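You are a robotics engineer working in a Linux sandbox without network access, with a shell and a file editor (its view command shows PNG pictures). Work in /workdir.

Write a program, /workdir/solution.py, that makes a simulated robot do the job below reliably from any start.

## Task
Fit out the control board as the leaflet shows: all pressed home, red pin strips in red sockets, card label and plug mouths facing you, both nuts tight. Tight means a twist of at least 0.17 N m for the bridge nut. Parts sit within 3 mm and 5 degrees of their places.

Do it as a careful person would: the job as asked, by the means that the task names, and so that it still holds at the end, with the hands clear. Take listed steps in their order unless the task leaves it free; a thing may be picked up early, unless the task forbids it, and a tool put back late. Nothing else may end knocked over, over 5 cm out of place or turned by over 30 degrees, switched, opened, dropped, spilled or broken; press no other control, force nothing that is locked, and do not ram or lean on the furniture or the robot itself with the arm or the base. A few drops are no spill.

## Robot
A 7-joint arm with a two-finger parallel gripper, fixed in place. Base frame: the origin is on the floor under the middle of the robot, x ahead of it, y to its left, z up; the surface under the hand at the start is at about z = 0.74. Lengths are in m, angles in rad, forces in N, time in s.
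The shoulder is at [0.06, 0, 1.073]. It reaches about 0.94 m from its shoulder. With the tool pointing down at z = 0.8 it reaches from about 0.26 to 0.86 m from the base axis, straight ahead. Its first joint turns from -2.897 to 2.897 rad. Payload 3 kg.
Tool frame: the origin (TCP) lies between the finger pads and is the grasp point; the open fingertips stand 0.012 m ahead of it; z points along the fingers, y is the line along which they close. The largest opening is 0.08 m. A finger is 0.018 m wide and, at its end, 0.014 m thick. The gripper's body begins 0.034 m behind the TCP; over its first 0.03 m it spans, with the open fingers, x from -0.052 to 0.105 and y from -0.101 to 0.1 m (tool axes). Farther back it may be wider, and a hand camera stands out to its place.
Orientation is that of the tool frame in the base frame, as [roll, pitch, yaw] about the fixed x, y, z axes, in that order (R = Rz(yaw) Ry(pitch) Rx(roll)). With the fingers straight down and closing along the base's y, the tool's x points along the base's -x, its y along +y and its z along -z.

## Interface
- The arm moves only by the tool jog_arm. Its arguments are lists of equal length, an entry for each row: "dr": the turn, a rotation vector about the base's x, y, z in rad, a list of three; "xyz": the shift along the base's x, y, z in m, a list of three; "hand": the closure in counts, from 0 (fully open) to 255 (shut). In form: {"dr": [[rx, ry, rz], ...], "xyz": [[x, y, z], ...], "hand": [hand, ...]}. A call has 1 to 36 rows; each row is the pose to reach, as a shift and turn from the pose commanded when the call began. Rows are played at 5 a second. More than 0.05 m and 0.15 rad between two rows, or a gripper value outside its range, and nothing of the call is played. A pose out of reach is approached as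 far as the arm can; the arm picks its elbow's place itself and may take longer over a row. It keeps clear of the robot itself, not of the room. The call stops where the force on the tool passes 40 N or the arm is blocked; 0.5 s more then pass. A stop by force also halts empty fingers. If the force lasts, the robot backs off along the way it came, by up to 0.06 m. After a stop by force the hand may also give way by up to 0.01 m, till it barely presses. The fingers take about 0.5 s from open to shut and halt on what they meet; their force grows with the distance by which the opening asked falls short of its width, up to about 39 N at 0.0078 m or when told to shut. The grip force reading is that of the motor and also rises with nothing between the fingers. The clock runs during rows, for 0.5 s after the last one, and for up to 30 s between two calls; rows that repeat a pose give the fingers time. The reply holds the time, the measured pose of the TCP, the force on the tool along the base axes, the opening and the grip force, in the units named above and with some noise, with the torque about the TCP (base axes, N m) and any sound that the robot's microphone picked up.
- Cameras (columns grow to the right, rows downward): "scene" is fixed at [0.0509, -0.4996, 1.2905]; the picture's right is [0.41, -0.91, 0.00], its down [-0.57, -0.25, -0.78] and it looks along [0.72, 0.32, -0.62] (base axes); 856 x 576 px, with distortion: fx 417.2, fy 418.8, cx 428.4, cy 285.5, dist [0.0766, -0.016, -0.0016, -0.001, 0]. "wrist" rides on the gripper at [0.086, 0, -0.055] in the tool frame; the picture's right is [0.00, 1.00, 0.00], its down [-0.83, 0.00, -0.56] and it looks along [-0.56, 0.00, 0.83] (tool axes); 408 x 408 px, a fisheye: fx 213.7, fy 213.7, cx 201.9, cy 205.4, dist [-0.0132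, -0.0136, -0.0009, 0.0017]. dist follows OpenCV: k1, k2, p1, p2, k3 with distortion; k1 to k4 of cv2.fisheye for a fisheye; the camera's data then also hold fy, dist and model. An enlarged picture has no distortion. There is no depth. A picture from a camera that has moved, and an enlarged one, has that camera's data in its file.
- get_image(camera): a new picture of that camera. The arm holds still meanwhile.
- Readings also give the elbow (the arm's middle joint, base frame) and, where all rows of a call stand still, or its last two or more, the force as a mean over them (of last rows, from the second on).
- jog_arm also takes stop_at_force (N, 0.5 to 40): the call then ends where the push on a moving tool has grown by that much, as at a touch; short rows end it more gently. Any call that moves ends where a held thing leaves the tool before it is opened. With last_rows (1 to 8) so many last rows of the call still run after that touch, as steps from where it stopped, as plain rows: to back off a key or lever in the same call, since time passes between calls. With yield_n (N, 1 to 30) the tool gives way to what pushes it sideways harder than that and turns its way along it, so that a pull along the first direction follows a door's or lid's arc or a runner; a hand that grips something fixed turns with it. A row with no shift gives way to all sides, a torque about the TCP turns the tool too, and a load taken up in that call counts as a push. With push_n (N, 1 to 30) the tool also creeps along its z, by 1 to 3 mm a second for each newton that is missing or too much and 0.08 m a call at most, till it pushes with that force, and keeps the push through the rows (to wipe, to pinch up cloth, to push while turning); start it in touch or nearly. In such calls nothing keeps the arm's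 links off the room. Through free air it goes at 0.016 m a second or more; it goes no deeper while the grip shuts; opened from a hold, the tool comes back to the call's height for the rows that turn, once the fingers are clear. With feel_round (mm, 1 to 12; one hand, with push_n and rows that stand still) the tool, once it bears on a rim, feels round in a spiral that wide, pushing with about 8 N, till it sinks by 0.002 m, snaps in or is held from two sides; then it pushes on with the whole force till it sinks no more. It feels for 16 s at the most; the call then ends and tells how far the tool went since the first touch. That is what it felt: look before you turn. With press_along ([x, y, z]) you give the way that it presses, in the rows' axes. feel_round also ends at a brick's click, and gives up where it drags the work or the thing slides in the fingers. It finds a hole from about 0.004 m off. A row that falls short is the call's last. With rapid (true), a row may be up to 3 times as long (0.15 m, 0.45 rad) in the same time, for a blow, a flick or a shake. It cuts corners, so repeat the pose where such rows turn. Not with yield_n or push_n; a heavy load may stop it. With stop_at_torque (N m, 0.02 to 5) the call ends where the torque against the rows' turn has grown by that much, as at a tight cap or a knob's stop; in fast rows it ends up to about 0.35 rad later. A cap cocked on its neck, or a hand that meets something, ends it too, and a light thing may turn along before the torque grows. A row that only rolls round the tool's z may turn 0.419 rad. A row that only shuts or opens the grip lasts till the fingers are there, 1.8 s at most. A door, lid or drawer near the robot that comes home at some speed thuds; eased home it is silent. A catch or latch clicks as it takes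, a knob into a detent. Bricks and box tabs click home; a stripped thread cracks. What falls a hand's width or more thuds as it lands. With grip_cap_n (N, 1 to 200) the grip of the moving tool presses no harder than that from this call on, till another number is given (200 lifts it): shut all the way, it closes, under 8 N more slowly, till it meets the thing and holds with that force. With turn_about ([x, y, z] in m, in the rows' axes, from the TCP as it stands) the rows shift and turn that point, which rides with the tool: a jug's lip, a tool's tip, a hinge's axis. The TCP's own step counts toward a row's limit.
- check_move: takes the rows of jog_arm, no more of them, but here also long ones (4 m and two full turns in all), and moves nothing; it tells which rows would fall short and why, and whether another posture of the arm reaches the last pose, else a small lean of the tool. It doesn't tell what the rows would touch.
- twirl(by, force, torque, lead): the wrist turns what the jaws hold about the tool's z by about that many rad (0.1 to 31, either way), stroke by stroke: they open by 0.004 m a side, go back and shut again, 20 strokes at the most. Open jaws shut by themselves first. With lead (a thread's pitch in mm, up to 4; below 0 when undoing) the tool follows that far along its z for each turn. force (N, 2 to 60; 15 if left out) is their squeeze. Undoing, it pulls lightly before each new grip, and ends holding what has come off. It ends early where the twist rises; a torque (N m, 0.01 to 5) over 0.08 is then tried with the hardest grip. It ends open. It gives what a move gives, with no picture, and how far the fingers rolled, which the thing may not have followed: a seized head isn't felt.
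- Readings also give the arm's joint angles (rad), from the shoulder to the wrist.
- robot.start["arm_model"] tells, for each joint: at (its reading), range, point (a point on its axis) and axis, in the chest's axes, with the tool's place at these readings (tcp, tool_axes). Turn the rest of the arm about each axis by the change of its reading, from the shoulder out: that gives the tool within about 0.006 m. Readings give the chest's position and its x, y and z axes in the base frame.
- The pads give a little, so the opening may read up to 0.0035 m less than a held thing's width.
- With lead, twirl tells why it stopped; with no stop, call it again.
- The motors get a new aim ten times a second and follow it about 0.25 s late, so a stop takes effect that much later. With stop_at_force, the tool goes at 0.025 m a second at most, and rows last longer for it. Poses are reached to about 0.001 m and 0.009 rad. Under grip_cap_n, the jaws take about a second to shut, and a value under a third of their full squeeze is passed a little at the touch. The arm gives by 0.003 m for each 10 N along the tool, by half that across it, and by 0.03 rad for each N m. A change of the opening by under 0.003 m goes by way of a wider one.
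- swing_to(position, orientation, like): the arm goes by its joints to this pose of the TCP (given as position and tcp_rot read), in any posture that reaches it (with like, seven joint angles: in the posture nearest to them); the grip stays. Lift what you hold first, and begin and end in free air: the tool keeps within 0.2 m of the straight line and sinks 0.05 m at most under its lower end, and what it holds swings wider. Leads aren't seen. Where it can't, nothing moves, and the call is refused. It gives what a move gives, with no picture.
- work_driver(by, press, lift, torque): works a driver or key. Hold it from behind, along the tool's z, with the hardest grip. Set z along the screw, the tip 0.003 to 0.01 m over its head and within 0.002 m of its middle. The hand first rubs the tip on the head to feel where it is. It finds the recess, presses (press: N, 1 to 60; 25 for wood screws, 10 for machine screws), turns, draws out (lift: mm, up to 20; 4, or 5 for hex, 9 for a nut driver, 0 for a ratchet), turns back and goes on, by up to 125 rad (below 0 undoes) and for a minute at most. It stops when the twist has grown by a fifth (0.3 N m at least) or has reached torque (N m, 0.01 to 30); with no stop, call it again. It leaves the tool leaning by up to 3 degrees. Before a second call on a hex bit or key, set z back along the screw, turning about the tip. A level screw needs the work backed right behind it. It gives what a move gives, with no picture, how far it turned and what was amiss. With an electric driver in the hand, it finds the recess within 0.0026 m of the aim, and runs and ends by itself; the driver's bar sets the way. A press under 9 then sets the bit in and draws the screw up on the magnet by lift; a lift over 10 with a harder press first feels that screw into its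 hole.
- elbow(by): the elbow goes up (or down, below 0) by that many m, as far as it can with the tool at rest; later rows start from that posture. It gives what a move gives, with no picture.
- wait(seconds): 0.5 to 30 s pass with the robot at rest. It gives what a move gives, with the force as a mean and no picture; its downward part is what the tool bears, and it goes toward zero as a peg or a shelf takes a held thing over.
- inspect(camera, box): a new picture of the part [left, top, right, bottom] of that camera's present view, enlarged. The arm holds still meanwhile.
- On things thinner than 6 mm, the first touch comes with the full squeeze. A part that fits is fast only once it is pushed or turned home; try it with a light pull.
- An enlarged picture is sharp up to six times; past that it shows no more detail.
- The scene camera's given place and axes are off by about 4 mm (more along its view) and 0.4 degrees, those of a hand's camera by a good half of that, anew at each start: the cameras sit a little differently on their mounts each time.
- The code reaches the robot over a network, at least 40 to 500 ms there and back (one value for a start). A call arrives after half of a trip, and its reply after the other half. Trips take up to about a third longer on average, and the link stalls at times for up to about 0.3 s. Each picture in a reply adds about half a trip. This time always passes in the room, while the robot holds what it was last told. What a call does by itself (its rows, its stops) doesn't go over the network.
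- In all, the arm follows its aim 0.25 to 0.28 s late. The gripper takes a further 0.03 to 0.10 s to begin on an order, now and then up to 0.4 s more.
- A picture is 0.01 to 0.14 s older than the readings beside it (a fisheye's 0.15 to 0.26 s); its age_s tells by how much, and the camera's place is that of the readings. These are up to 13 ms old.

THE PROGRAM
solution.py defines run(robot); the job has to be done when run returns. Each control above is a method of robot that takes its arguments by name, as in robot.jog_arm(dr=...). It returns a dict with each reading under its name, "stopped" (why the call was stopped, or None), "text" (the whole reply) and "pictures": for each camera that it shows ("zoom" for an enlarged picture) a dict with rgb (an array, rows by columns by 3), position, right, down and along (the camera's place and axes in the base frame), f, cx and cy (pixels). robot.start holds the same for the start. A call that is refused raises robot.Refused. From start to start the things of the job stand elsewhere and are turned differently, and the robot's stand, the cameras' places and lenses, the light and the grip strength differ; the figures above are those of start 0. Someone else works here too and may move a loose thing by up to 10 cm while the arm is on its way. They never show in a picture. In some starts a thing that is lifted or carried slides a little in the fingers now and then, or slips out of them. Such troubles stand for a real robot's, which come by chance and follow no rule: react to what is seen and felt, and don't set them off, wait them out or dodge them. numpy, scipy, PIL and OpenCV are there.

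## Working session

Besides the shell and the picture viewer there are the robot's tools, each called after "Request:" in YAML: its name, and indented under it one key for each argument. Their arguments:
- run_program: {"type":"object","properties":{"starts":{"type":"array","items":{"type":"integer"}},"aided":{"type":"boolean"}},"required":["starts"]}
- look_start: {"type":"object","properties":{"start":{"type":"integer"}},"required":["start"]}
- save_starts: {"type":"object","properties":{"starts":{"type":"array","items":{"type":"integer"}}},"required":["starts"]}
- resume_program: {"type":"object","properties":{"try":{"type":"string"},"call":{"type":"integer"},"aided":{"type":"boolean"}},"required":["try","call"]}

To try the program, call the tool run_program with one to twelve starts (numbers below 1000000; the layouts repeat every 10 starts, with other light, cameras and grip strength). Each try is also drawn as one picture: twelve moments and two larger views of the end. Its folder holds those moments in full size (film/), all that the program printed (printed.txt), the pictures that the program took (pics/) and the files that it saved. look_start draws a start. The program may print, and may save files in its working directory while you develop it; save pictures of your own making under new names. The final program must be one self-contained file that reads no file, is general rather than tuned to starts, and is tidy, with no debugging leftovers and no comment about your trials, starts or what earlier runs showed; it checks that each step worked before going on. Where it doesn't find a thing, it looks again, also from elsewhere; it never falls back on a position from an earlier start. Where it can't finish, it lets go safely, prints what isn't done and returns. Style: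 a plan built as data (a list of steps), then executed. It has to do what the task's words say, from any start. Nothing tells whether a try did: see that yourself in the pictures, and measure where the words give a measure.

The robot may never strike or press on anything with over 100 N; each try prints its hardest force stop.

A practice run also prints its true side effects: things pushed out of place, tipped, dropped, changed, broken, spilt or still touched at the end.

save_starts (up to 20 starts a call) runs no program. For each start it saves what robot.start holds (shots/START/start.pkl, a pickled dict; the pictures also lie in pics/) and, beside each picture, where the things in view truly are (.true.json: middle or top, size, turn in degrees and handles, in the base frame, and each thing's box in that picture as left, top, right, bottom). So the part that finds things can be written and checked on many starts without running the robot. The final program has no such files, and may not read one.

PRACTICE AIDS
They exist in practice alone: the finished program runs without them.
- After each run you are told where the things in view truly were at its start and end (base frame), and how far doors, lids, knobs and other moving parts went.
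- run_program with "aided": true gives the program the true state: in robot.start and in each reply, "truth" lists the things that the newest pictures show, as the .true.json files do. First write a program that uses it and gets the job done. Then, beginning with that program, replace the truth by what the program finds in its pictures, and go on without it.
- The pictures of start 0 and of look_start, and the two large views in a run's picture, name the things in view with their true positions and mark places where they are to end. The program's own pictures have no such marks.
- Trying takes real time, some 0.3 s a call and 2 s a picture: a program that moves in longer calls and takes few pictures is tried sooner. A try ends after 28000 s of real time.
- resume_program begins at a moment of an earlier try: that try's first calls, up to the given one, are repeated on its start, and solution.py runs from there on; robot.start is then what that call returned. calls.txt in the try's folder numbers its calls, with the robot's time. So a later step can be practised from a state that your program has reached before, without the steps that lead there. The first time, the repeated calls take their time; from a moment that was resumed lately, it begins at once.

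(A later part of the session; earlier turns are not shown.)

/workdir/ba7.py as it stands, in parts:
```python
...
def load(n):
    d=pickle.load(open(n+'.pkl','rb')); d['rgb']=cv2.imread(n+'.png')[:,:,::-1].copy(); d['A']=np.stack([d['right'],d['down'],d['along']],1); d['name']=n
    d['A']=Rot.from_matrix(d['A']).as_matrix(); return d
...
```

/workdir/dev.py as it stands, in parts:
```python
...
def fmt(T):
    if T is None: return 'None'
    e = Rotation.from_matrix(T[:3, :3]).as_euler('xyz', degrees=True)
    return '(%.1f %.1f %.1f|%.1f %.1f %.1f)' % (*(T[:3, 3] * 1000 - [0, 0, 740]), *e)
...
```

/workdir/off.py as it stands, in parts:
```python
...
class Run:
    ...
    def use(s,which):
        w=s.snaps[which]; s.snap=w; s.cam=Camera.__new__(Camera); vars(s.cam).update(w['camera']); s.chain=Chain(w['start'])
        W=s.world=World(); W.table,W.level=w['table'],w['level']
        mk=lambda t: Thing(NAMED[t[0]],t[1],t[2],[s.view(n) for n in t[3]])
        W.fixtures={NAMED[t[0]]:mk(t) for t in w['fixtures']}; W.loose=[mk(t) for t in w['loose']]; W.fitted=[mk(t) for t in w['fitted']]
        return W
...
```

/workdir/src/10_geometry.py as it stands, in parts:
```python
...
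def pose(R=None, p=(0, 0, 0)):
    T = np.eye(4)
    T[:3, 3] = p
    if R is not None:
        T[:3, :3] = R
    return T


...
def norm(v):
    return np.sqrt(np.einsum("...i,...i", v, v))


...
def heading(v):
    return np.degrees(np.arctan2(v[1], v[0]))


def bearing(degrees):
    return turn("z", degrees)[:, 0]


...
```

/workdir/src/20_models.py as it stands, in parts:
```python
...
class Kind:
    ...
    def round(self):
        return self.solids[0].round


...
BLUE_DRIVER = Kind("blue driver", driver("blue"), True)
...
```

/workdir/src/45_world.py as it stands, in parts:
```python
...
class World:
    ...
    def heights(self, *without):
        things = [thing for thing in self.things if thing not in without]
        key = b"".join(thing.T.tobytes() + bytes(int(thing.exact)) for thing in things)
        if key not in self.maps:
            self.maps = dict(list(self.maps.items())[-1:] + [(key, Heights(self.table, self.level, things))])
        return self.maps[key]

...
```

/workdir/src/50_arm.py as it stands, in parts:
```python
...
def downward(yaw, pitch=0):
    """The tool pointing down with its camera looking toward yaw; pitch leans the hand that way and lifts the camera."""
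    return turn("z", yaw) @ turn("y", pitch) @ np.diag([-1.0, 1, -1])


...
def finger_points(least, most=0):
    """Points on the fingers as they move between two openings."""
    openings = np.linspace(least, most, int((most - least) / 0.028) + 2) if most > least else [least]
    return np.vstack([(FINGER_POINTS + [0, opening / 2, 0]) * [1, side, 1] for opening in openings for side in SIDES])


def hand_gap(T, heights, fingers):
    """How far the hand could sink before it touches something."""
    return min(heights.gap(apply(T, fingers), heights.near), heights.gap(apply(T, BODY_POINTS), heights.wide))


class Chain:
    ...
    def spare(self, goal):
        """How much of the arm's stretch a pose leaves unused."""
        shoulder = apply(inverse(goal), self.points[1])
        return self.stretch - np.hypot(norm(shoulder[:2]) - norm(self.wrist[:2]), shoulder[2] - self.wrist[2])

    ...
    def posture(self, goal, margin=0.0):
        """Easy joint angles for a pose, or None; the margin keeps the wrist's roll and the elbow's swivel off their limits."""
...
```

```bash
cd /workdir; awk '$1>=300 && $1<=900' runs/031_start24/log.txt | grep -vE "swing|travel|push|  top" | cut -c1-230 | head -70; python /tmp/calls.py 031_start24 655 680 "blue step" 0.05
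```

```text
 300.0  87.4 p94 identify [ 479. -390.    8.] [80, 84, 93] radio module s620 e0.92 c0.90 l690 d32 (478.7 -390.3 0.2|-0.0 -0.0 -71.3); gold driver s-338 e0.33 c0.12 l755 d14 ;
 300.0  89.1 p94 surveyed; missing []
 300.0  93.7 p94 MOVE table blue driver (735.3 231.2 4.1|0.3 -0.1 52.9) -> [390. 310.] [x y-37 p0>y-7 p-0 a125 w14.0 o30.3 c2.2]
 318.1  94.0 p95  over s235 e0.93 c1.00 l357 dinf [0.08 0.08 0.07] TRUE blue stepper d d[-0.3  0.2 -0.1] dyaw 0 tilt 0/0 z[ 4. 26.]
 330.1  94.0 p95  took 13.1 [-0.75  0.    0.43]
 353.5  95.8 p97 identify [390. 310.  11.] [96, 97] blue driver s475 e0.92 c0.94 l708 d51 (389.3 310.1 0.3|0.3 -0.1 82.9);
 353.5  96.5 p97 MOVE socket blue driver (389.3 310.1 0.3|0.3 -0.1 82.9) -> [724. 126.] [y y83 p-0>y-90 p-0 a93 w11.9 o25.4 c0.6]
 362.6  96.7 p98  over s192 e0.96 c0.97 l255 dinf [0.04 0.02 0.04] TRUE blue stepper d d[-0.1  0.3 -0.3] dyaw 0 tilt 0/0 z[ 0. 22.]
 374.6  96.8 p98  took 10.8 [ 0.79  0.   -0.33]
 387.6  96.9 p99  load s124 e0.90 c0.99 l168 dinf [-0.    0.    0.67]  TRUE blue stepper d d[ 0.1  0.  -0.1] dyaw -0 tilt 0/0 z[33. 55.]
 387.6  97.1 p99  fixture s533 e0.83 c0.66 l673 dinf [0.28 0.04]
 392.3  97.1 p99    ! jog_arm snap  [1.7, -0.3, 16.7]
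 416.9  97.4 p100 FITTED blue driver True s139 e0.90 c0.82 l225 dinf [-74.9 40.6 14.5|0.8 -0.4 0.0] TRUE blue stepper d d[-0.4 -0.3 -0.4] dyaw -0 tilt 1/0 z[14. 36.]
 416.9  97.4 p100 === STEP 1 blue driver
 416.9  98.1 p100 MOVE table blue driver (702.5 535.5 0.2|-0.1 0.3 60.7) -> [390. 310.] [y y61 p-15>y1 p-15 a84 w12.5 o25.4 c3.0]
 430.7  98.3 p101  over s192 e0.95 c0.98 l257 dinf [ 0.03 -0.12  0.25] TRUE blue stepper d d[ 0.1  0.7 -0.1] dyaw 0 tilt 0/0 z[ 0. 22.]
 442.7  98.4 p101  took 11.3 [0.29 0.   0.26]
 470.0 100.3 p103 identify [390. 310.  11.] [102, 103] blue driver s461 e0.92 c0.97 l634 d45 (389.6 309.9 0.5|-0.1 0.1 0.5);
 470.0 100.8 p103 MOVE socket blue driver (389.6 309.9 0.5|-0.1 0.1 0.5) -> [724.  96.] [y y1 p0>y-90 p-0 a93 w11.9 o25.4 c0.6]
 475.6 101.0 p104  over s187 e0.93 c1.00 l254 dinf [ 0.12 -0.16 -0.16] TRUE blue stepper d d[-0.6  0.1 -0.4] dyaw -1 tilt 0/0 z[ 0. 22.]
 487.6 101.0 p104  took 11.2 [ 0.28  0.   -1.3 ]
 494.4 101.2 p105  load s113 e0.85 c0.98 l162 dinf [-0.    0.   -0.22]  TRUE blue stepper d d[-0.7  0.6  0.1] dyaw -0 tilt 0/0 z[33. 55.]
 494.4 101.3 p105  fixture s374 e0.86 c0.57 l613 dinf [0.17 0.56]
 499.2 101.3 p105    ! jog_arm snap  [1.3, 0.0, 17.1]
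 524.6 101.7 p106 FITTED blue driver True s175 e0.96 c0.85 l252 dinf [-45.1 40.7 14.5|0.7 0.9 0.2] TRUE blue stepper d d[-0.4 -0.4 -0.4] dyaw -0 tilt 1/0 z[14. 36.]
 524.6 101.7 p106 === STEP 2 blue driver
 524.6 102.5 p106 MOVE table blue driver (820.3 323.3 0.4|0.5 0.3 -41.5) -> [390. 310.] [y y-42 p-27>y18 p-27 a69 w12.5 o25.4 c3.8]
 532.0 102.8 p107  over s130 e0.80 c0.92 l255 dinf [ 0.12  0.12 -0.06] TRUE blue stepper d d[-0.1 -0.3 -0.3] dyaw -0 tilt 0/1 z[ 0. 22.]
 544.2 102.8 p107  took 11.5 [-0.15  0.   -0.01]
 580.4 104.7 p109 identify [390. 310.  11.] [108, 109] blue driver s433 e0.89 c0.95 l625 d43 (390.2 310.4 -0.2|0.1 0.3 18.5);
 580.4 105.0 p109 MOVE socket blue driver (390.2 310.4 -0.2|0.1 0.3 18.5) -> [725.  66.] [y y19 p0>y-90 p-0 a110 w12.5 o25.4 c0.0]
 586.0 105.2 p110  over s186 e0.96 c0.94 l254 dinf [-0.09  0.05  0.41] TRUE blue stepper d d[-0.3 -0.3  0.3] dyaw -1 tilt 0/0 z[ 0. 22.]
 597.7 105.3 p110  took 11.0 [0.34 0.   0.32]
 608.0 105.4 p111  load s113 e0.84 c0.98 l165 dinf [0.   0.   0.29]  TRUE blue stepper d d[0.  0.5 0.1] dyaw -0 tilt 1/0 z[33. 55.]
 608.0 105.6 p111  fixture s392 e0.84 c0.60 l579 dinf [0.6  0.78]
 612.6 105.6 p111    ! jog_arm snap  [-2.0, 0.0, 17.3]
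 637.7 106.0 p112 FITTED blue driver True s167 e0.94 c0.87 l244 dinf [-15.0 40.7 14.4|-0.4 0.2 -0.7] TRUE blue stepper d d[-0.4  0.5 -0.4] dyaw -0 tilt 0/0 z[14. 36.]
 637.7 106.0 p112 === STEP 3 blue driver
 637.7 121.5 p112 MOVE table blue driver (866.7 355.0 -0.0|-0.0 -0.0 33.2) -> [390. 310.] [x y153 p49>y-0 p49 a770 w20.5 o70.6 c10.6]
 667.5 121.8 p113  over s223 e0.94 c0.87 l355 dinf [ 0.9   0.15 -1.14] TRUE blue stepper d d[ 0.2 -0.2  0.1] dyaw -0 tilt 0/0 z[ 0. 22.]
 673.3 121.9 p113    ! jog_arm thud  [0.3, -1.4, 0.0]
 676.8 121.9 p113 TROUBLE in take the grip on the blue driver failed s223 e0.94 c0.87 l355 dinf
 727.7 123.3 p137 swept 114
 727.7 141.5 p137 surveyed; missing ['blue driver']
 792.6 143.0 p161 swept 138
 817.1 158.5 p165 identify [515. 364.   9.] [162, 164]
 817.1 158.6 p165 identify [514. 388.   9.] [163, 165]
 817.1 163.1 p165 surveyed; missing ['blue driver']
 871.1 164.6 p189 swept 166
 871.1 180.4 p189 surveyed; missing ['blue driver']
331 659.8 jog_a n26 d[-92.5 94.9 92.1] r136 h30 -> [630.1 159.8 169.9] [-148 -3 -136] F[-1.0, -0.1, -0.4] o70.7 g0 
332 663.6 jog_a n15 d[-19.7 76.1 0. ] r103 h30 -> [610.5 237.1 168.6] [-173 -49 -32] F[0.1, 0.4, 1.1] o70.7 g0 
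333 667.5 jog_a n16 d[ 239.3 102.9 -119.5] r0 h30 -> [849.6 339.5 48.9] [-173 -49 -32] F[0.04, -0.19, -0.53] o70.7 g0 |[867. 355. 11.] y33 t0
335 669.6 jog_a n4 d[0. 0. 0.] r0 h30 -> [849.6 339.4 49. ] [-173 -49 -32] F[-0.18, 0.07, 0.19] o70.7 g0 |[867. 355. 11.] y33 t0
336 673.3 jog_a n15 d[ 1.3 0.4 -30.3] r0 h30 stop_a=4 -> [851.1 340.1 19.3] [-173 -49 -32] F[-0.09, -0.03, -0.05] o70.7 g0 |[867. 355. 11.] y33 t0
337 675.1 jog_a n3 d[0. 0. 0.] r0 h255 -> [851.1 340.2 19.7] [-173 -49 -32] F[0.04, -0.04, 0.22] o0.0 g25 thud 
338 676.8 jog_a n3 d[0. 0. 0.] r0 h30 -> [851.1 340.2 19.7] [-173 -49 -32] F[0.03, -0.07, -0.05] o70.9 g0 
339 678.2 jog_a n3 d[0. 0. 0.] r0 h30 -> [851.1 340.2 19.7] [-173 -49 -32] F[0.09, 0.07, -0.05] o70.9 g0 
```

```bash
cd /workdir; awk '$1>=500 && $1<=900' runs/031_start20/log.txt | grep -vE "swing|travel|push|  top" | cut -c1-230 | head -50; python /tmp/calls.py 031_start20 535 552 "blue step" 0.05;  python /tmp/calls.py 031_start20 645 672 "blue step" 0.09
```

```text
 501.3  90.8 p94    ! jog_arm snap  [0.1, 0.3, 17.6]
 526.9  91.1 p95 FITTED blue driver True s174 e0.95 c0.88 l248 dinf [-15.0 40.3 14.8|1.3 -0.1 0.3] TRUE blue stepper d d[ 0.2 -0.5 -0.2] dyaw 0 tilt 1/0 z[14. 36.]
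 526.9  91.1 p95 === STEP 3 blue driver
 526.9  91.8 p95 MOVE table blue driver (881.0 336.2 -0.1|0.0 -0.0 77.3) -> [ 370. -340.] [x y167 p48>y-13 p48 a51 w14.0 o30.3 c5.2]
 541.0  92.2 p96  over s186 e0.94 c0.85 l294 dinf [ 0.59 -0.32 -0.33] TRUE blue stepper d d[-0.2 -0.1  0.1] dyaw 1 tilt 0/0 z[ 0. 22.]
 550.5  92.2 p96 TROUBLE in take the grip on the blue driver failed s186 e0.94 c0.85 l294 dinf
 603.6  93.7 p120 swept 97
 641.4 111.0 p122 identify [880. 338.   9.] [121, 122] blue driver s478 e0.91 c0.93 l718 d68 (881.6 335.8 0.2|-0.4 0.2 77.1);
 641.4 111.3 p122 surveyed; missing []
 641.4 111.8 p122 MOVE table blue driver (881.6 335.8 0.2|-0.4 0.2 77.1) -> [ 370. -340.] [x y167 p48>y-13 p48 a51 w14.0 o30.3 c5.2]
 650.6 112.0 p123  over s187 e0.95 c0.87 l286 dinf [ 0.43 -0.13 -0.27] TRUE blue stepper d d[ 0.2 -0.4 -0.1] dyaw -0 tilt 0/0 z[ 0. 22.]
 663.3 112.1 p123  took 13.2 [-0.26  0.    0.44]
 663.3 112.1 p123    ! jog_arm thud stopped in row 26: the held thing left the tool; the commanded pose is now the measured one [-1.3, -4.7, -0.4]
 669.3 112.1 p123 TROUBLE in set_down stopped in row 26: the held thing left the tool; the commanded pose is now the measured one s187 e0.95 c0.87 l286 dinf
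 731.1 113.7 p147 swept 124
 760.9 129.2 p149 identify [423.  34.   9.] [148, 149] blue driver s294 e0.90 c1.00 l518 d66 (424.5 35.5 21.8|179.2 -0.2 -126.3);
 760.9 129.6 p149 surveyed; missing []
 760.9 137.2 p149 MOVE table blue driver (424.5 35.5 21.8|179.2 -0.2 -126.3) -> [ 381. -340.] [y y54 p-36>y0 p39 a58 w15.3 o25.5 c6.7]
 781.1 137.5 p150  over s132 e0.93 c1.00 l201 dinf [-0.13  0.09  0.53] TRUE blue stepper d d[-0.4  0.5  0.2] dyaw 0 tilt 180/179 z[ 0. 22.]
 793.5 137.6 p150  took 14.8 [0.74 0.   0.47]
 825.2 139.3 p152 identify [ 370. -340.   10.] [151, 152] blue driver s460 e0.93 c0.96 l731 d33 (380.2 -340.8 12.7|178.4 -74.4 -177.2);
 825.2 230.0 p152 MOVE table blue driver (380.2 -340.8 12.7|178.4 -74.4 -177.2) -> [ 368. -342.] [y y-179 p55>y45 p-36 a36 w15.3 o25.5 c11.0]
 866.3 230.3 p153  over s108 e0.80 c1.00 l201 dinf [ 0.26 -0.08 -0.35] TRUE blue stepper d d[ 0.1 -0.1 -0.8] dyaw -2 tilt 105/106 z[-3. 22.]
 878.9 230.3 p153  took 14.7 [0.07 0.   0.87]
252 538.6 jog_a n17 d[ 80.9 142.4 0. ] r116 h158 -> [868.6 340.6 169.4] [-179 -48 -13] F[0.5, 0.4, 0.1] o29.9 g0 |[881. 336. 11.] y78 t0
253 541.0 jog_a n8 d[ 0.  0. -117.6] r0 h158 -> [868. 340.3 53.2] [-179 -48 -13] F[0.03, -0.19, 0.05] o29.9 g0 |[881. 336. 11.] y78 t0
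255 543.3 jog_a n4 d[0. 0. 0.] r0 h158 -> [868. 340.2 53.3] [-180 -48 -13] F[0.07, 0.02, 0.01] o29.9 g0 |[881. 336. 11.] y78 t0
256 547.2 jog_a n15 d[ 0.9 -1. -30.8] r0 h158 stop_a=4 -> [869.9 338.8 21.7] [180 -48 -13] F[0.15, 0.43, -0.09] o29.9 g0 |[881. 336. 11.] y78 t0
257 548.8 jog_a n3 d[0. 0. 0.] r0 h255 -> [869.9 338.8 21.6] [180 -48 -13] F[0.34, -0.1, -0.17] o19.5 g29 |[882. 336. 12.] y77 t2
258 550.5 jog_a n3 d[0. 0. 0.] r0 h158 -> [869.9 338.8 21.6] [180 -48 -13] F[0.13, 0.0, 0.1] o30.3 g0 |[882. 336. 11.] y77 t0
259 551.9 jog_a n3 d[0. 0. 0.] r0 h158 -> [869.9 338.8 21.6] [180 -48 -13] F[-0.16, -0.12, 0.13] o30.3 g0 |[882. 336. 11.] y77 t0
309 648.2 jog_a n14 d[100.4 46.3 51.6] r67 h158 -> [869.3 338.6 171.1] [179 -48 -12] F[-0.7, -0.4, 0.2] o30.1 g0 |[882. 336. 11.] y77 t0
310 650.6 jog_a n8 d[ 0.  0. -117.4] r0 h158 -> [869.4 337.8 53.1] [180 -48 -13] F[0.31, -0.27, -0.2] o30.1 g0 |[882. 336. 11.] y77 t0
312 652.9 jog_a n4 d[0. 0. 0.] r0 h158 -> [869.4 337.9 53.2] [180 -48 -13] F[0.1, -0.12, -0.21] o30.1 g0 |[882. 336. 11.] y77 t0
313 656.8 jog_a n15 d[ 0.3 0.2 -30.5] r0 h158 stop_a=4 -> [869.5 339.6 22.6] [-180 -49 -13] F[-0.12, -0.22, -0.31] o30.1 g0 |[882. 336. 11.] y77 t0
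314 658.4 jog_a n3 d[0. 0. 0.] r0 h255 -> [869.6 339.6 22.7] [-180 -49 -13] F[0.01, -0.2, -0.19] o13.2 g29 |[882. 337. 11.] y78 t1
315 661.0 jog_a n9 d[ 0. 0. 12.] r0 h255 -> [870.1 339.2 34.3] [-180 -49 -13] F[0.17, 0.19, -0.1] o13.2 g29 |[882. 337. 23.] y78 t1
316 663.3 jog_a n7 d[ 0. 0. 18.] r0 h255 -> [870.2 338.9 52.9] [-180 -49 -13] F[-0.22, 0.26, -0.07] o13.2 g29 |[883. 336. 41.] y78 t1
317 669.3 jog_a n26 d[-365.5 -511.3 117.4] r139 h255 -> [ 529. -138.6 170.4] [ 180 -35 -142] F[-1.3, -4.7, -0.4] o0.1 g22 thud stopped in row 26: the held thing left the tool; the command
318 670.8 jog_a n3 d[0. 0. 0.] r0 h255 -> [ 530.1 -134.5 170.2] [ 180 -35 -142] F[-0.18, 0.05, -0.09] o0.1 g22 
```

```bash
cd /workdir; cat > /tmp/far.py <<'E'
exec(open('/workdir/off.py').read())
r=Run('031_start24'); k=next(i for i,s in enumerate(r.snaps) if s['tag']=='move' and s['clock']>630); W=r.use(k); ch=r.chain
print(ch.lo,ch.hi,ch.stretch,W.table)
t=next(t for t in W.loose if t.kind is BLUE_DRIVER); print(fmt(t.T)); H=W.heights(t)
az=heading(t.middle-ch.points[0]); print(az)
for z in (0.016,0.022):
  for yaw0,pitches in ((0,(-25,-30,-35,-38)),(180,(35,40,45,50,54))):
    for p in pitches:
        row=[]
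        for dy in (-60,-45,-35,-25,-10,0,10,25,35,45,60):
            R=downward(az+yaw0+dy,p); best=None
            for m in (0.14,0):
              b=0
              for rr in np.arange(0.90,0.82,-0.002):
                T=pose(R,np.r_[(ch.points[0]+rr*bearing(az))[:2],W.level+z])
                if ch.spare(T)>0 and ch.posture(T,m) is not None: b=rr; break
              row.append('%3.0f'%(b*1000)+('/' if m else ''))
        print(z,yaw0,p,'gap %.0f'%(hand_gap(T,H,finger_points(0.03))*1000),' '.join(a+b for a,b in zip(row[::2],row[1::2])))
E
python /tmp/far.py
```

```text
[-2.76234 -1.62788 -2.76234  0.65    -2.76234 -0.47596 -3.54774] [2.76234 1.62788 2.76234 2.93687 2.76234 3.02414 1.97694] 0.716352713387918 [[ 0.234      -0.63899999]
 [ 0.234       0.72599987]
 [ 1.02599981  0.72599987]
 [ 1.02599981 -0.63899999]]
(866.7 355.0 -0.0|-0.0 -0.0 33.2)
23.75187290153647
0.016 0 -25 gap -199 828/828 844/844 852/852 856/856 862/862 862/862 862/862 856/856 852/852 844/844 828/828
0.016 0 -30 gap -208 832/832 850/850 858/858 866/866 870/870 872/872 870/870 866/866 858/858 850/850 832/832
0.016 0 -35 gap -218 836/836 856/856 866/866 872/872 878/878 878/878 878/878 872/872 866/866 856/856 836/836
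0.016 0 -38 gap -228 836/836 858/858 868/868 876/876 880/880 882/882 880/880 876/876 868/868 858/858 836/836
0.016 180 35 gap -218 836/836 856/856 866/866 872/872 878/878 878/878   0/878   0/850 820/862 850/856 836/836
0.016 180 40 gap -224 838/838 860/860 870/870 878/878 882/882 882/882   0/882 828/864 854/870 860/860 838/838
0.016 180 45 gap -233 838/838 862/862 874/874 880/880 884/884 886/886 820/884 860/878 874/874 862/862 838/838
0.016 180 50 gap -240 840/840 864/864 876/876 882/882 886/886 884/884 854/886 880/882 876/876 864/864 840/840
0.016 180 54 gap -242 840/840 866/866 876/876 880/880 884/884 884/884 872/884 880/880 876/876 866/866 840/840
0.022 0 -25 gap -193 828/828 844/844 852/852 858/858 864/864 864/864 864/864 858/858 852/852 844/844 828/828
0.022 0 -30 gap -205 834/834 852/852 860/860 866/866 872/872 874/874 872/872 866/866 860/860 852/852 834/834
0.022 0 -35 gap -212 836/836 856/856 866/866 874/874 880/880 880/880 880/880 874/874 866/866 856/856 836/836
0.022 0 -38 gap -217 838/838 860/860 870/870 876/876 882/882 884/884 882/882 876/876 870/870 860/860 838/838
0.022 180 35 gap -212 836/836 856/856 866/866 874/874 880/880 880/880   0/880   0/852   0/862 850/856 836/836
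0.022 180 40 gap -218 838/838 862/862 872/872 878/878 884/884 884/884   0/884 826/866 854/872 862/862 838/838
0.022 180 45 gap -225 840/840 864/864 874/874 882/882 886/886 888/888 820/886 860/880 874/874 864/864 840/840
0.022 180 50 gap -234 840/840 866/866 876/876 884/884 888/888 888/888 854/888 882/884 876/876 866/866 840/840
0.022 180 54 gap -236 840/840 868/868 878/878 882/882 886/886 886/886 872/886 882/882 878/878 868/868 840/840
```

View /workdir/runs/031_start24/film.png

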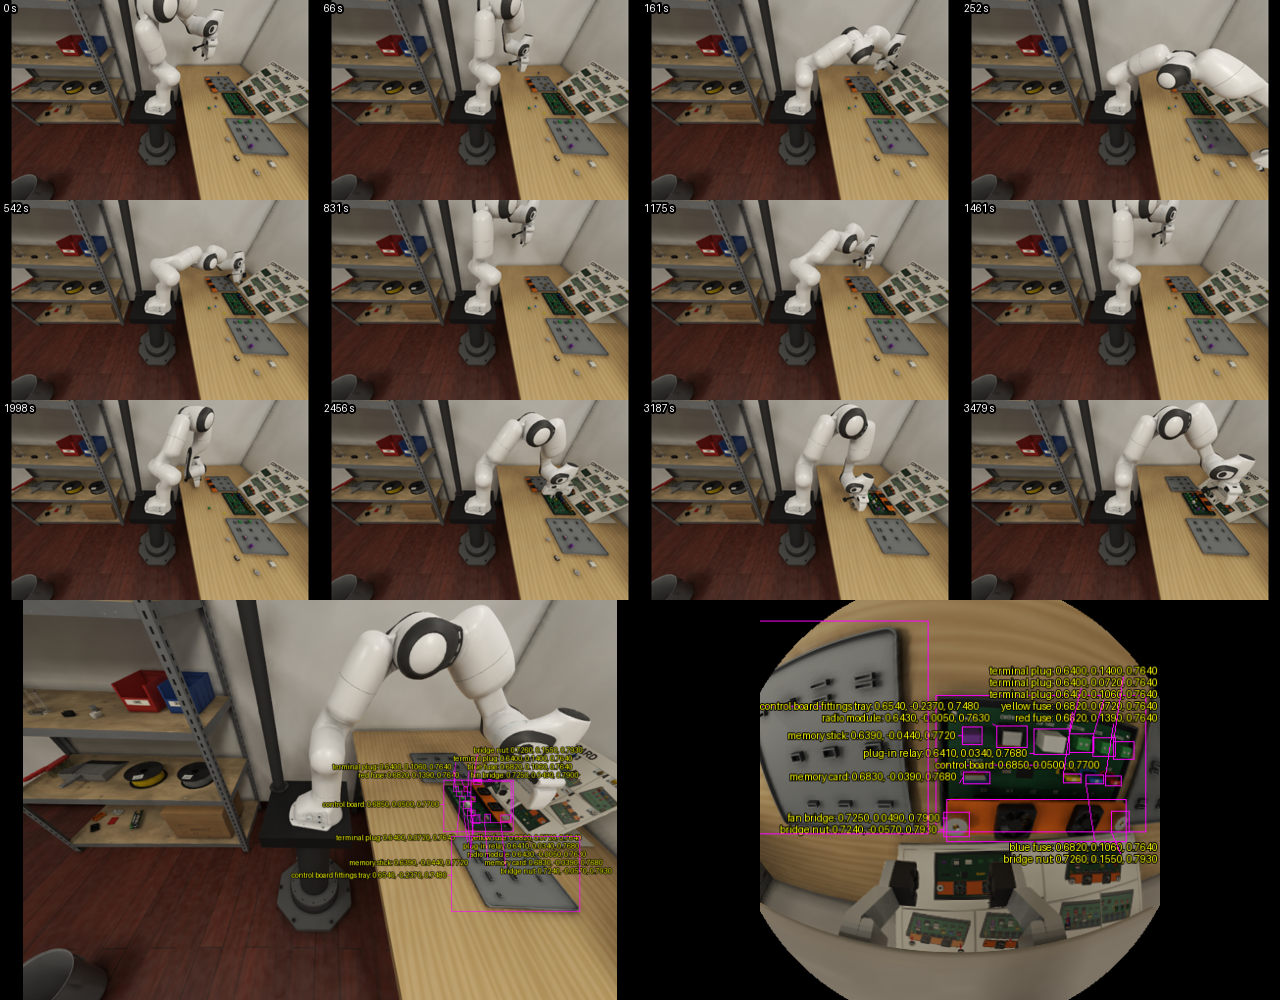

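```bash
cd /workdir; awk '$1>=2100' runs/031_start28/log.txt | grep -vE "swing|travel \(|  top" | cut -c1-250 | head -70; grep -h "twirl" runs/031_start2[014567]/log.txt | cut -c1-7,60-200
```

```text
2124.9 260.8 p238  twirl {'by': 25, 'force': 15, 'torque': 0.25, 'lead': 1} z 61.1 18.675 7 [0.01, -0.02, 0.0] q7 1.97  None
2194.5 260.9 p238  twirl {'by': 25, 'force': 15, 'torque': 0.25, 'lead': 1} z 63.7 15.708 6 [-0.02, 0.03, 0.03] q7 1.95  None
2259.8 261.1 p238  twirl {'by': 25, 'force': 15, 'torque': 0.25, 'lead': 1} z 63.5 15.708 6 [-0.01, -0.01, -0.01] q7 1.98  None
2321.4 261.2 p238  twirl {'by': 25, 'force': 15, 'torque': 0.25, 'lead': 1} z 63.2 8.238 5 [0.02, 0.03, 0.02] q7 0.93  the twist at the wrist rose to the torque asked for
2382.1 263.6 p242 examined board s6055 e0.82 c0.82 l3204 dinf (633.5 93.8 -0.2|-0.0 -0.0 -85.8)
2387.3 263.9 p243 FITTED nut True s87 e0.89 c0.67 l112 dinf [-105.9 40.0 47.0|-0.5 0.3 0.0] TRUE blue stepper d d[ 31.2  -0.3 -28.1] dyaw -0 tilt 0/0 z[14. 36.]
2387.3 263.9 p243 === STEP 18 nut
2387.3 267.6 p243 MOVE table nut (786.1 -370.6 0.1|-0.0 0.0 167.8) -> [ 400. -300.] [y y-57 p-6>y-12 p-6 a68 w23.2 o32.4 c2.5]
2397.5 267.8 p244  over s96 e0.89 c0.73 l110 dinf [0.09 0.07 0.2 ] TRUE gold stepper d d[ 189.1 -362.8   18.4] dyaw 105 tilt 0/0 z[14. 36.]
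2408.2 267.8 p244  took 22.5 [-0.45  0.    0.78]
2420.1 267.9 p244   push 2  [384.4 -254.5 -0.1|0.0 -0.1 74.7] d [ 0.3 -0.1 -2.1] [-0.1 -0.   1.4] 
2432.5 269.4 p246 identify [ 400. -300.    6.] [245, 246] nut s245 e0.92 c0.77 l223 dinf (400.4 -300.0 -0.1|0.5 -0.1 73.5);
2432.5 270.7 p246 MOVE socket nut (400.4 -300.0 -0.1|0.5 -0.1 73.5) -> [680.  -7.] [y y-122 p-0>y-87 p-0 a70 w23.2 o32.5 c0.0]
2442.3 270.9 p247  over s106 e0.89 c0.77 l112 dinf [-0.11  0.16  0.12] TRUE radio module d[381.3 -89.7  16.6] dyaw -160 tilt 0/1 z[14. 31.]
2453.0 270.9 p247  took 23.2 [-0.23  0.    0.08]
2460.6 271.1 p248  load s79 e0.85 c0.72 l86 dinf [-0.   -0.    0.14]  TRUE gold stepper d d[-31.   -0.5 -53.7] dyaw 0 tilt 0/0 z[14. 36.]
2460.6 271.1 p248  fixture s103 e0.87 c0.77 l133 dinf [ 0.03 -0.33]
2465.6 271.2 p248   push 4  [106.2 39.6 51.6|0.0 0.2 -0.2] d [  0.1  -0.1 -10. ] [-1.  -0.1  1.8] 
2467.4 271.2 p248   push 2 y1 [106.2 39.6 51.6|0.0 0.2 -0.2] d [0. 0. 0.] [-0.7 -0.1  2.2] 
2467.4 271.3 p248  twirl {'by': 25, 'force': 15, 'torque': 0.25, 'lead': 1} z 64.7 19.722 7 [0.03, -0.03, 0.0] q7 2.08  None
2537.6 271.4 p248  twirl {'by': 25, 'force': 15, 'torque': 0.25, 'lead': 1} z 60.8 18.675 7 [0.01, 0.01, -0.01] q7 1.94  None
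2607.0 271.6 p248  twirl {'by': 25, 'force': 15, 'torque': 0.25, 'lead': 1} z 64.0 15.708 6 [0.02, 0.02, 0.01] q7 1.94  None
2673.1 271.7 p248  twirl {'by': 25, 'force': 15, 'torque': 0.25, 'lead': 1} z 64.0 15.708 6 [-0.02, 0.02, 0.0] q7 1.96  None
2735.6 271.9 p248  twirl {'by': 25, 'force': 15, 'torque': 0.25, 'lead': 1} z 63.8 15.708 6 [-0.03, 0.02, 0.03] q7 1.96  None
2798.8 272.0 p248  twirl {'by': 25, 'force': 15, 'torque': 0.25, 'lead': 1} z 65.3 12.566 7 [0.01, 0.0, -0.04] q7 1.96  None
2858.5 272.0 p248 TROUBLE in tighten it doesn't come tight s103 e0.87 c0.77 l133 dinf
2862.3 272.4 p248 TROUBLE in travel no clear way for the arm
2862.3 272.4 p248 TROUBLE in sweep no clear way for the arm
2862.3 272.4 p248 TROUBLE in survey no clear way for the arm
2911.4 274.0 p272 swept 249
2937.3 286.9 p276 examined board s6070 e0.83 c0.87 l3009 dinf (634.7 92.5 -0.2|-0.0 -0.0 -89.9)
2953.6 291.7 p280 identify [680.  -7.  53.] [277, 279] nut s246 e0.97 c0.75 l219 dinf (674.8 -12.9 46.6|-0.0 0.0 -85.4);
2953.6 292.2 p280 identify [645. 207.  21.] [278, 280] nut s-72 e0.19 c0.46 l217 dinf (638.5 211.7 18.6|-15.8 48.4 83.4);
2953.6 296.4 p280 surveyed; missing ['nut']
3002.7 297.9 p304 swept 281
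3026.2 314.6 p308 identify [680.  -7.  53.] [305, 307] nut s233 e0.96 c0.73 l219 dinf (674.7 -12.6 46.7|-0.0 -0.0 -116.6);
3026.2 315.2 p308 identify [718. -46.   9.] [306, 308] nut s32 e0.19 c0.72 l203 dinf (712.9 -52.6 10.6|-58.4 74.5 -137.6);
3026.2 320.3 p308 surveyed; missing ['nut']
3037.7 320.6 p308 TROUBLE in travel no clear way for the arm
3037.7 320.6 p308 TROUBLE in sweep no clear way for the arm
3037.7 320.6 p308 TROUBLE in survey no clear way for the arm
3082.7 322.1 p332 swept 309
3117.2 339.3 p338 identify [680.  -7.  53.] [333, 335] nut s239 e0.95 c0.74 l223 dinf (674.6 -12.8 46.9|-0.0 0.0 -16.9);
3117.2 339.9 p338 identify [646. 207.  21.] [334, 336] nut s-76 e0.17 c0.46 l218 dinf (642.3 211.6 18.7|-8.1 50.2 93.5);
3117.2 340.6 p338 identify [582. 467.  13.] [337, 338] nut s133 e0.06 c0.98 l220 dinf (572.6 453.5 16.0|90.2 9.8 125.1);
3117.2 346.3 p338 surveyed; missing ['nut']
3168.5 347.9 p362 swept 339
3206.1 366.2 p368 identify [680.  -7.  53.] [365, 367] nut s215 e0.93 c0.69 l225 dinf (674.7 -12.7 46.7|-0.0 -0.0 12.2);
3206.1 366.8 p368 identify [589. 467.  13.] [363, 364] nut s152 e0.11 c0.96 l261 dinf (583.2 460.0 23.1|-162.4 13.4 -58.2);
3206.1 367.2 p368 identify [718. -45.   9.] [366, 368] nut s-144 e0.27 c0.52 l171 dinf (717.7 -64.8 4.7|91.8 36.6 179.4);
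3206.1 372.6 p368 surveyed; missing ['nut']
3217.6 372.7 p368 SKIPPED
2598.2 0.25, 'lead': 1} z 65.0 16.232 6 [-0.01, 0.0, 0.01] q7 2.00  None
2659.2 0.25, 'lead': 1} z 61.2 15.708 6 [0.01, -0.02, 0.01] q7 1.98  None
2720.7 0.25, 'lead': 1} z 63.5 11.798 6 [-0.03, 0.02, 0.04] q7 0.40  None
2783.4 0.25, 'lead': 1} z 65.4 12.147 7 [0.0, -0.02, 0.06] q7 0.07  the twist at the wrist rose to the torque asked for
3177.3 0.25, 'lead': 1} z 65.6 19.722 7 [-0.01, 0.01, 0.02] q7 1.94  None
3241.2 0.25, 'lead': 1} z 61.8 18.85 7 [-0.04, -0.01, -0.03] q7 1.97  None
3312.7 0.25, 'lead': 1} z 63.5 3.787 5 [0.0, -0.01, 0.0] q7 -0.19  the twist at the wrist rose to the torque asked for
3255.5 0.25, 'lead': 1} z 70.5 19.199 7 [0.01, -0.02, -0.01] q7 1.97  None
3316.6 0.25, 'lead': 1} z 61.9 18.169 8 [-0.02, -0.01, 0.03] q7 1.50  the twist at the wrist rose to the torque asked for
3458.1 0.25, 'lead': 1} z 66.8 16.406 6 [-0.01, -0.04, -0.02] q7 1.98  None
3519.4 0.25, 'lead': 1} z 61.3 18.85 7 [0.02, 0.03, 0.01] q7 1.94  None
3589.8 0.25, 'lead': 1} z 63.5 4.643 4 [-0.01, 0.0, -0.02] q7 0.60  the twist at the wrist rose to the torque asked for
2956.1 0.25, 'lead': 1} z 63.7 19.199 7 [-0.01, -0.02, 0.01] q7 1.96  None
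3027.2 0.25, 'lead': 1} z 61.7 15.708 6 [0.01, 0.0, 0.0] q7 1.96  None
3088.2 0.25, 'lead': 1} z 63.1 2.775 3 [0.0, -0.01, 0.03] q7 1.57  the twist at the wrist rose to the torque asked for
3236.5 0.25, 'lead': 1} z 64.6 19.548 7 [0.0, 0.02, -0.01] q7 1.94  None
3306.5 0.25, 'lead': 1} z 61.6 15.708 6 [-0.02, -0.02, -0.01] q7 1.94  None
3367.6 0.25, 'lead': 1} z 62.4 11.798 6 [0.02, 0.01, 0.02] q7 0.33  None
3430.1 0.25, 'lead': 1} z 63.2 3.351 4 [-0.01, 0.03, -0.01] q7 0.54  the twist at the wrist rose to the torque asked for
2688.3 0.25, 'lead': 1} z 65.1 19.722 7 [0.04, -0.02, -0.04] q7 2.00  None
2752.5 0.25, 'lead': 1} z 62.2 15.708 6 [0.01, 0.02, -0.01] q7 2.03  None
2814.3 0.25, 'lead': 1} z 63.7 15.708 7 [0.03, 0.0, -0.02] q7 2.05  None
2882.0 0.25, 'lead': 1} z 64.4 6.65 5 [0.02, -0.01, -0.03] q7 -0.37  the twist at the wrist rose to the torque asked for
3040.1 0.25, 'lead': 1} z 63.3 16.755 6 [0.0, 0.01, -0.02] q7 2.06  None
3101.4 0.25, 'lead': 1} z 61.7 18.675 7 [-0.01, 0.01, -0.01] q7 2.00  None
3171.7 0.25, 'lead': 1} z 62.7 4.835 7 [0.0, -0.04, -0.03] q7 0.89  the twist at the wrist rose to the torque asked for
2858.6 0.25, 'lead': 1} z 65.2 21.118 7 [-0.02, -0.03, 0.02] q7 2.03  None
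2922.2 0.25, 'lead': 1} z 61.8 16.057 6 [-0.03, 0.0, -0.01] q7 2.09  None
2983.3 0.25, 'lead': 1} z 66.4 15.708 6 [0.02, 0.0, 0.01] q7 2.09  None
3050.9 0.25, 'lead': 1} z 66.6 15.708 6 [-0.01, 0.01, -0.02] q7 2.09  None
3120.4 0.25, 'lead': 1} z 67.2 9.495 6 [-0.02, -0.01, 0.0] q7 -0.60  the twist at the wrist rose to the torque asked for
3288.2 0.25, 'lead': 1} z 63.5 18.151 7 [0.01, 0.0, 0.02] q7 2.07  None
3352.7 0.25, 'lead': 1} z 62.4 15.708 6 [-0.01, -0.02, 0.01] q7 2.07  None
3415.7 0.25, 'lead': 1} z 63.8 11.798 6 [0.0, 0.02, 0.01] q7 0.52  None
3479.6 0.25, 'lead': 1} z 64.2 17.453 7 [-0.01, 0.02, 0.0] q7 2.06  None
3543.3 0.25, 'lead': 1} z 63.9 4.294 4 [0.01, -0.03, 0.01] q7 0.33  the twist at the wrist rose to the torque asked for
2347.8 0.25, 'lead': 1} z 64.0 18.151 7 [-0.04, 0.01, -0.01] q7 1.93  None
2412.4 0.25, 'lead': 1} z 64.2 15.708 6 [0.0, 0.03, 0.02] q7 1.95  None
2473.8 0.25, 'lead': 1} z 63.3 15.708 6 [-0.01, 0.01, 0.01] q7 1.95  None
2536.3 0.25, 'lead': 1} z 63.8 4.66 4 [0.0, -0.01, 0.0] q7 0.64  the twist at the wrist rose to the torque asked for
2704.3 0.25, 'lead': 1} z 63.5 16.581 6 [0.0, 0.02, -0.03] q7 2.08  None
2767.4 0.25, 'lead': 1} z 61.0 15.533 6 [-0.02, 0.03, 0.02] q7 2.04  None
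2830.5 0.25, 'lead': 1} z 62.6 8.5 5 [0.02, -0.02, 0.06] q7 1.29  the twist at the wrist rose to the torque asked for
```

```bash
cd /workdir; cat > /tmp/tw.py <<'E'
import sys, pickle, numpy as np
def pickles(f):
    out=[]
    with open(f,'rb') as h:
        while True:
            try: out.append(pickle.load(h))
            except EOFError: return out
for d in sys.argv[1:]:
    C=pickles('/workdir/runs/%s/calls.pkl'%d); print('##',d); first=True
    for i,c in enumerate(C):
        if c['call'][0]=='twirl':
            if first and len(sys.argv)==2: print(c['text'][:1500]); print(c.keys()); first=False
            T=c.get('truth') or ()
            n=[t for t in T if 'nut' in t['name'] and np.linalg.norm(np.array(t['centre'][:2])-c['position'][:2])<.02]; b=[t for t in T if t['name']=='control board']
            print(i+1,'%.0f'%c['clock'],np.round(np.array(c['position'])*1000-[0,0,740],1),np.round(np.degrees(c['tcp_rot'])).astype(int),'roll %.1f'%c['fingers rolled'],c['strokes'],'o%.0f'%(c['opening']*1000),[(np.round(np.array(t['centre'])*1000-[0,0,740],1).tolist(),t['yaw']) for t in n+b],str(c['stopped'])[:30],[ (k,v) for k,v in c.items() if 'twist' in k or 'torque' in k])
E
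python /tmp/tw.py 031_start28; python /tmp/tw.py 031_start26 031_start25
```

```text
## 031_start28
clock: 2123.7
position: [0.6659, 0.2031, 0.8053]
tcp_rot: [-3.131, -0.005, 1.107]
ft_force: [-0.5, -0.1, -0.6]
mean force: [0.08, -0.09, 0.2]
moment: [0.0, -0.03, 0.03]
opening: 0.0374
gripper_force: 0.1
joint angles: [0.726, 0.716, -0.428, 1.834, 0.457, 0.695, 2.066]
elbow: [0.2793, 0.1483, 1.261]
chest position: [-0.0001, 0.0, 1.073]
chest axes: [[1.0, 0.0, 0.0], [0.0, 1.0, 0.0], [0.0, 0.0, 1.0]]
fingers rolled: 19.373
strokes: 7
dict_keys(['stopped', 'clock', 'position', 'tcp_rot', 'ft_force', 'mean force', 'moment', 'opening', 'gripper_force', 'joint angles', 'elbow', 'fingers rolled', 'strokes', 'truth', 'call', 'text'])
1055 2124 [665.9 203.1  65.3] [-179    0   63] roll 19.4 7 o37 [([633.0, 94.0, 30.0], -86.0)] None []
1057 2193 [665.6 202.   61.1] [-180    0   73] roll 18.7 7 o37 [([633.0, 94.0, 30.0], -86.0)] None []
1059 2259 [666.7 203.   63.7] [180  -1  73] roll 15.7 6 o36 [([634.0, 94.0, 30.0], -86.0)] None []
1061 2320 [668.6 204.7  63.5] [180   0  73] roll 15.7 6 o37 [([634.0, 96.0, 30.0], -87.0)] None []
1063 2368 [668.9 204.9  63.2] [180   0 141] roll 8.2 5 o37 [([634.0, 97.0, 30.0], -87.0)] the twist at the wrist rose to []
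1112 2536 [678.9  -7.1  64.7] [-180   -1   43] roll 19.7 7 o37 [([634.0, 97.0, 30.0], -87.0)] None []
1114 2606 [679.4  -6.5  60.8] [-180    0   52] roll 18.7 7 o36 [([634.0, 97.0, 30.0], -87.0)] None []
1116 2672 [677.6  -8.5  64. ] [180  -1  51] roll 15.7 6 o36 [([634.0, 96.0, 30.0], -88.0)] None []
1118 2734 [676.6 -10.2  64. ] [180   0  50] roll 15.7 6 o37 [([634.0, 95.0, 30.0], -88.0)] None []
1120 2798 [675.2 -11.2  63.8] [-180    0   50] roll 15.7 6 o37 [([634.0, 94.0, 30.0], -89.0)] None []
1122 2858 [674.  -13.4  65.3] [-180    0   50] roll 12.6 7 o37 [([634.0, 93.0, 30.0], -90.0)] None []
## 031_start26
1354 2921 [410.8   1.6  65.2] [-180    1   53] roll 21.1 7 o36 [([519.0, -32.0, 30.0], 4.0)] None []
1356 2982 [4.095e+02 2.000e-01 6.180e+01] [-180    0   32] roll 16.1 6 o36 [([518.0, -33.0, 30.0], 4.0)] None []
1358 3049 [407.4   1.3  66.4] [-180    0   31] roll 15.7 6 o36 [([516.0, -32.0, 30.0], 3.0)] None []
1360 3119 [405.9   1.8  66.6] [-180    0   31] roll 15.7 6 o37 [([515.0, -32.0, 30.0], 3.0)] None []
1362 3178 [405.6   4.2  67.2] [-180    0 -153] roll 9.5 6 o36 [([513.0, -31.0, 30.0], 3.0)] the twist at the wrist rose to []
1411 3350 [617.4  14.4  63.5] [-180    0   42] roll 18.2 7 o36 [([514.0, -30.0, 30.0], 3.0)] None []
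1413 3414 [617.9  14.4  62.4] [180   0  41] roll 15.7 6 o38 [([514.0, -31.0, 30.0], 3.0)] None []
1415 3478 [618.2  14.4  63.8] [180   0 145] roll 11.8 6 o37 [([514.0, -30.0, 30.0], 2.0)] None []
1417 3542 [618.1  13.3  64.2] [-180    0   45] roll 17.5 7 o36 [([514.0, -30.0, 30.0], 2.0)] None []
1419 3578 [619.1  14.1  63.9] [-180    0  158] roll 4.3 4 o37 [([514.0, -30.0, 30.0], 2.0)] the twist at the wrist rose to []
## 031_start25
1261 2751 [615.8 -51.3  65.1] [-180    0   38] roll 19.7 7 o37 [([660.0, 53.0, 30.0], 88.0)] None []
1263 2813 [616.2 -50.7  62.2] [-179   -1   37] roll 15.7 6 o37 [([660.0, 53.0, 30.0], 87.0)] None []
1265 2881 [611.9 -54.5  63.7] [-180    0   37] roll 15.7 7 o36 [([659.0, 51.0, 30.0], 87.0)] None []
1267 2929 [611.6 -53.4  64.4] [-180    0 -164] roll 6.7 5 o36 [([659.0, 50.0, 30.0], 86.0)] the twist at the wrist rose to []
1318 3100 [626.1 158.3  63.3] [-179    0   56] roll 16.8 6 o36 [([659.0, 50.0, 30.0], 86.0)] None []
1320 3170 [625.3 157.8  61.7] [-180    0   65] roll 18.7 7 o36 [([659.0, 50.0, 30.0], 86.0)] None []
1322 3223 [625.4 158.1  62.7] [-180    0  140] roll 4.8 7 o36 [([658.0, 50.0, 30.0], 86.0)] the twist at the wrist rose to []
```

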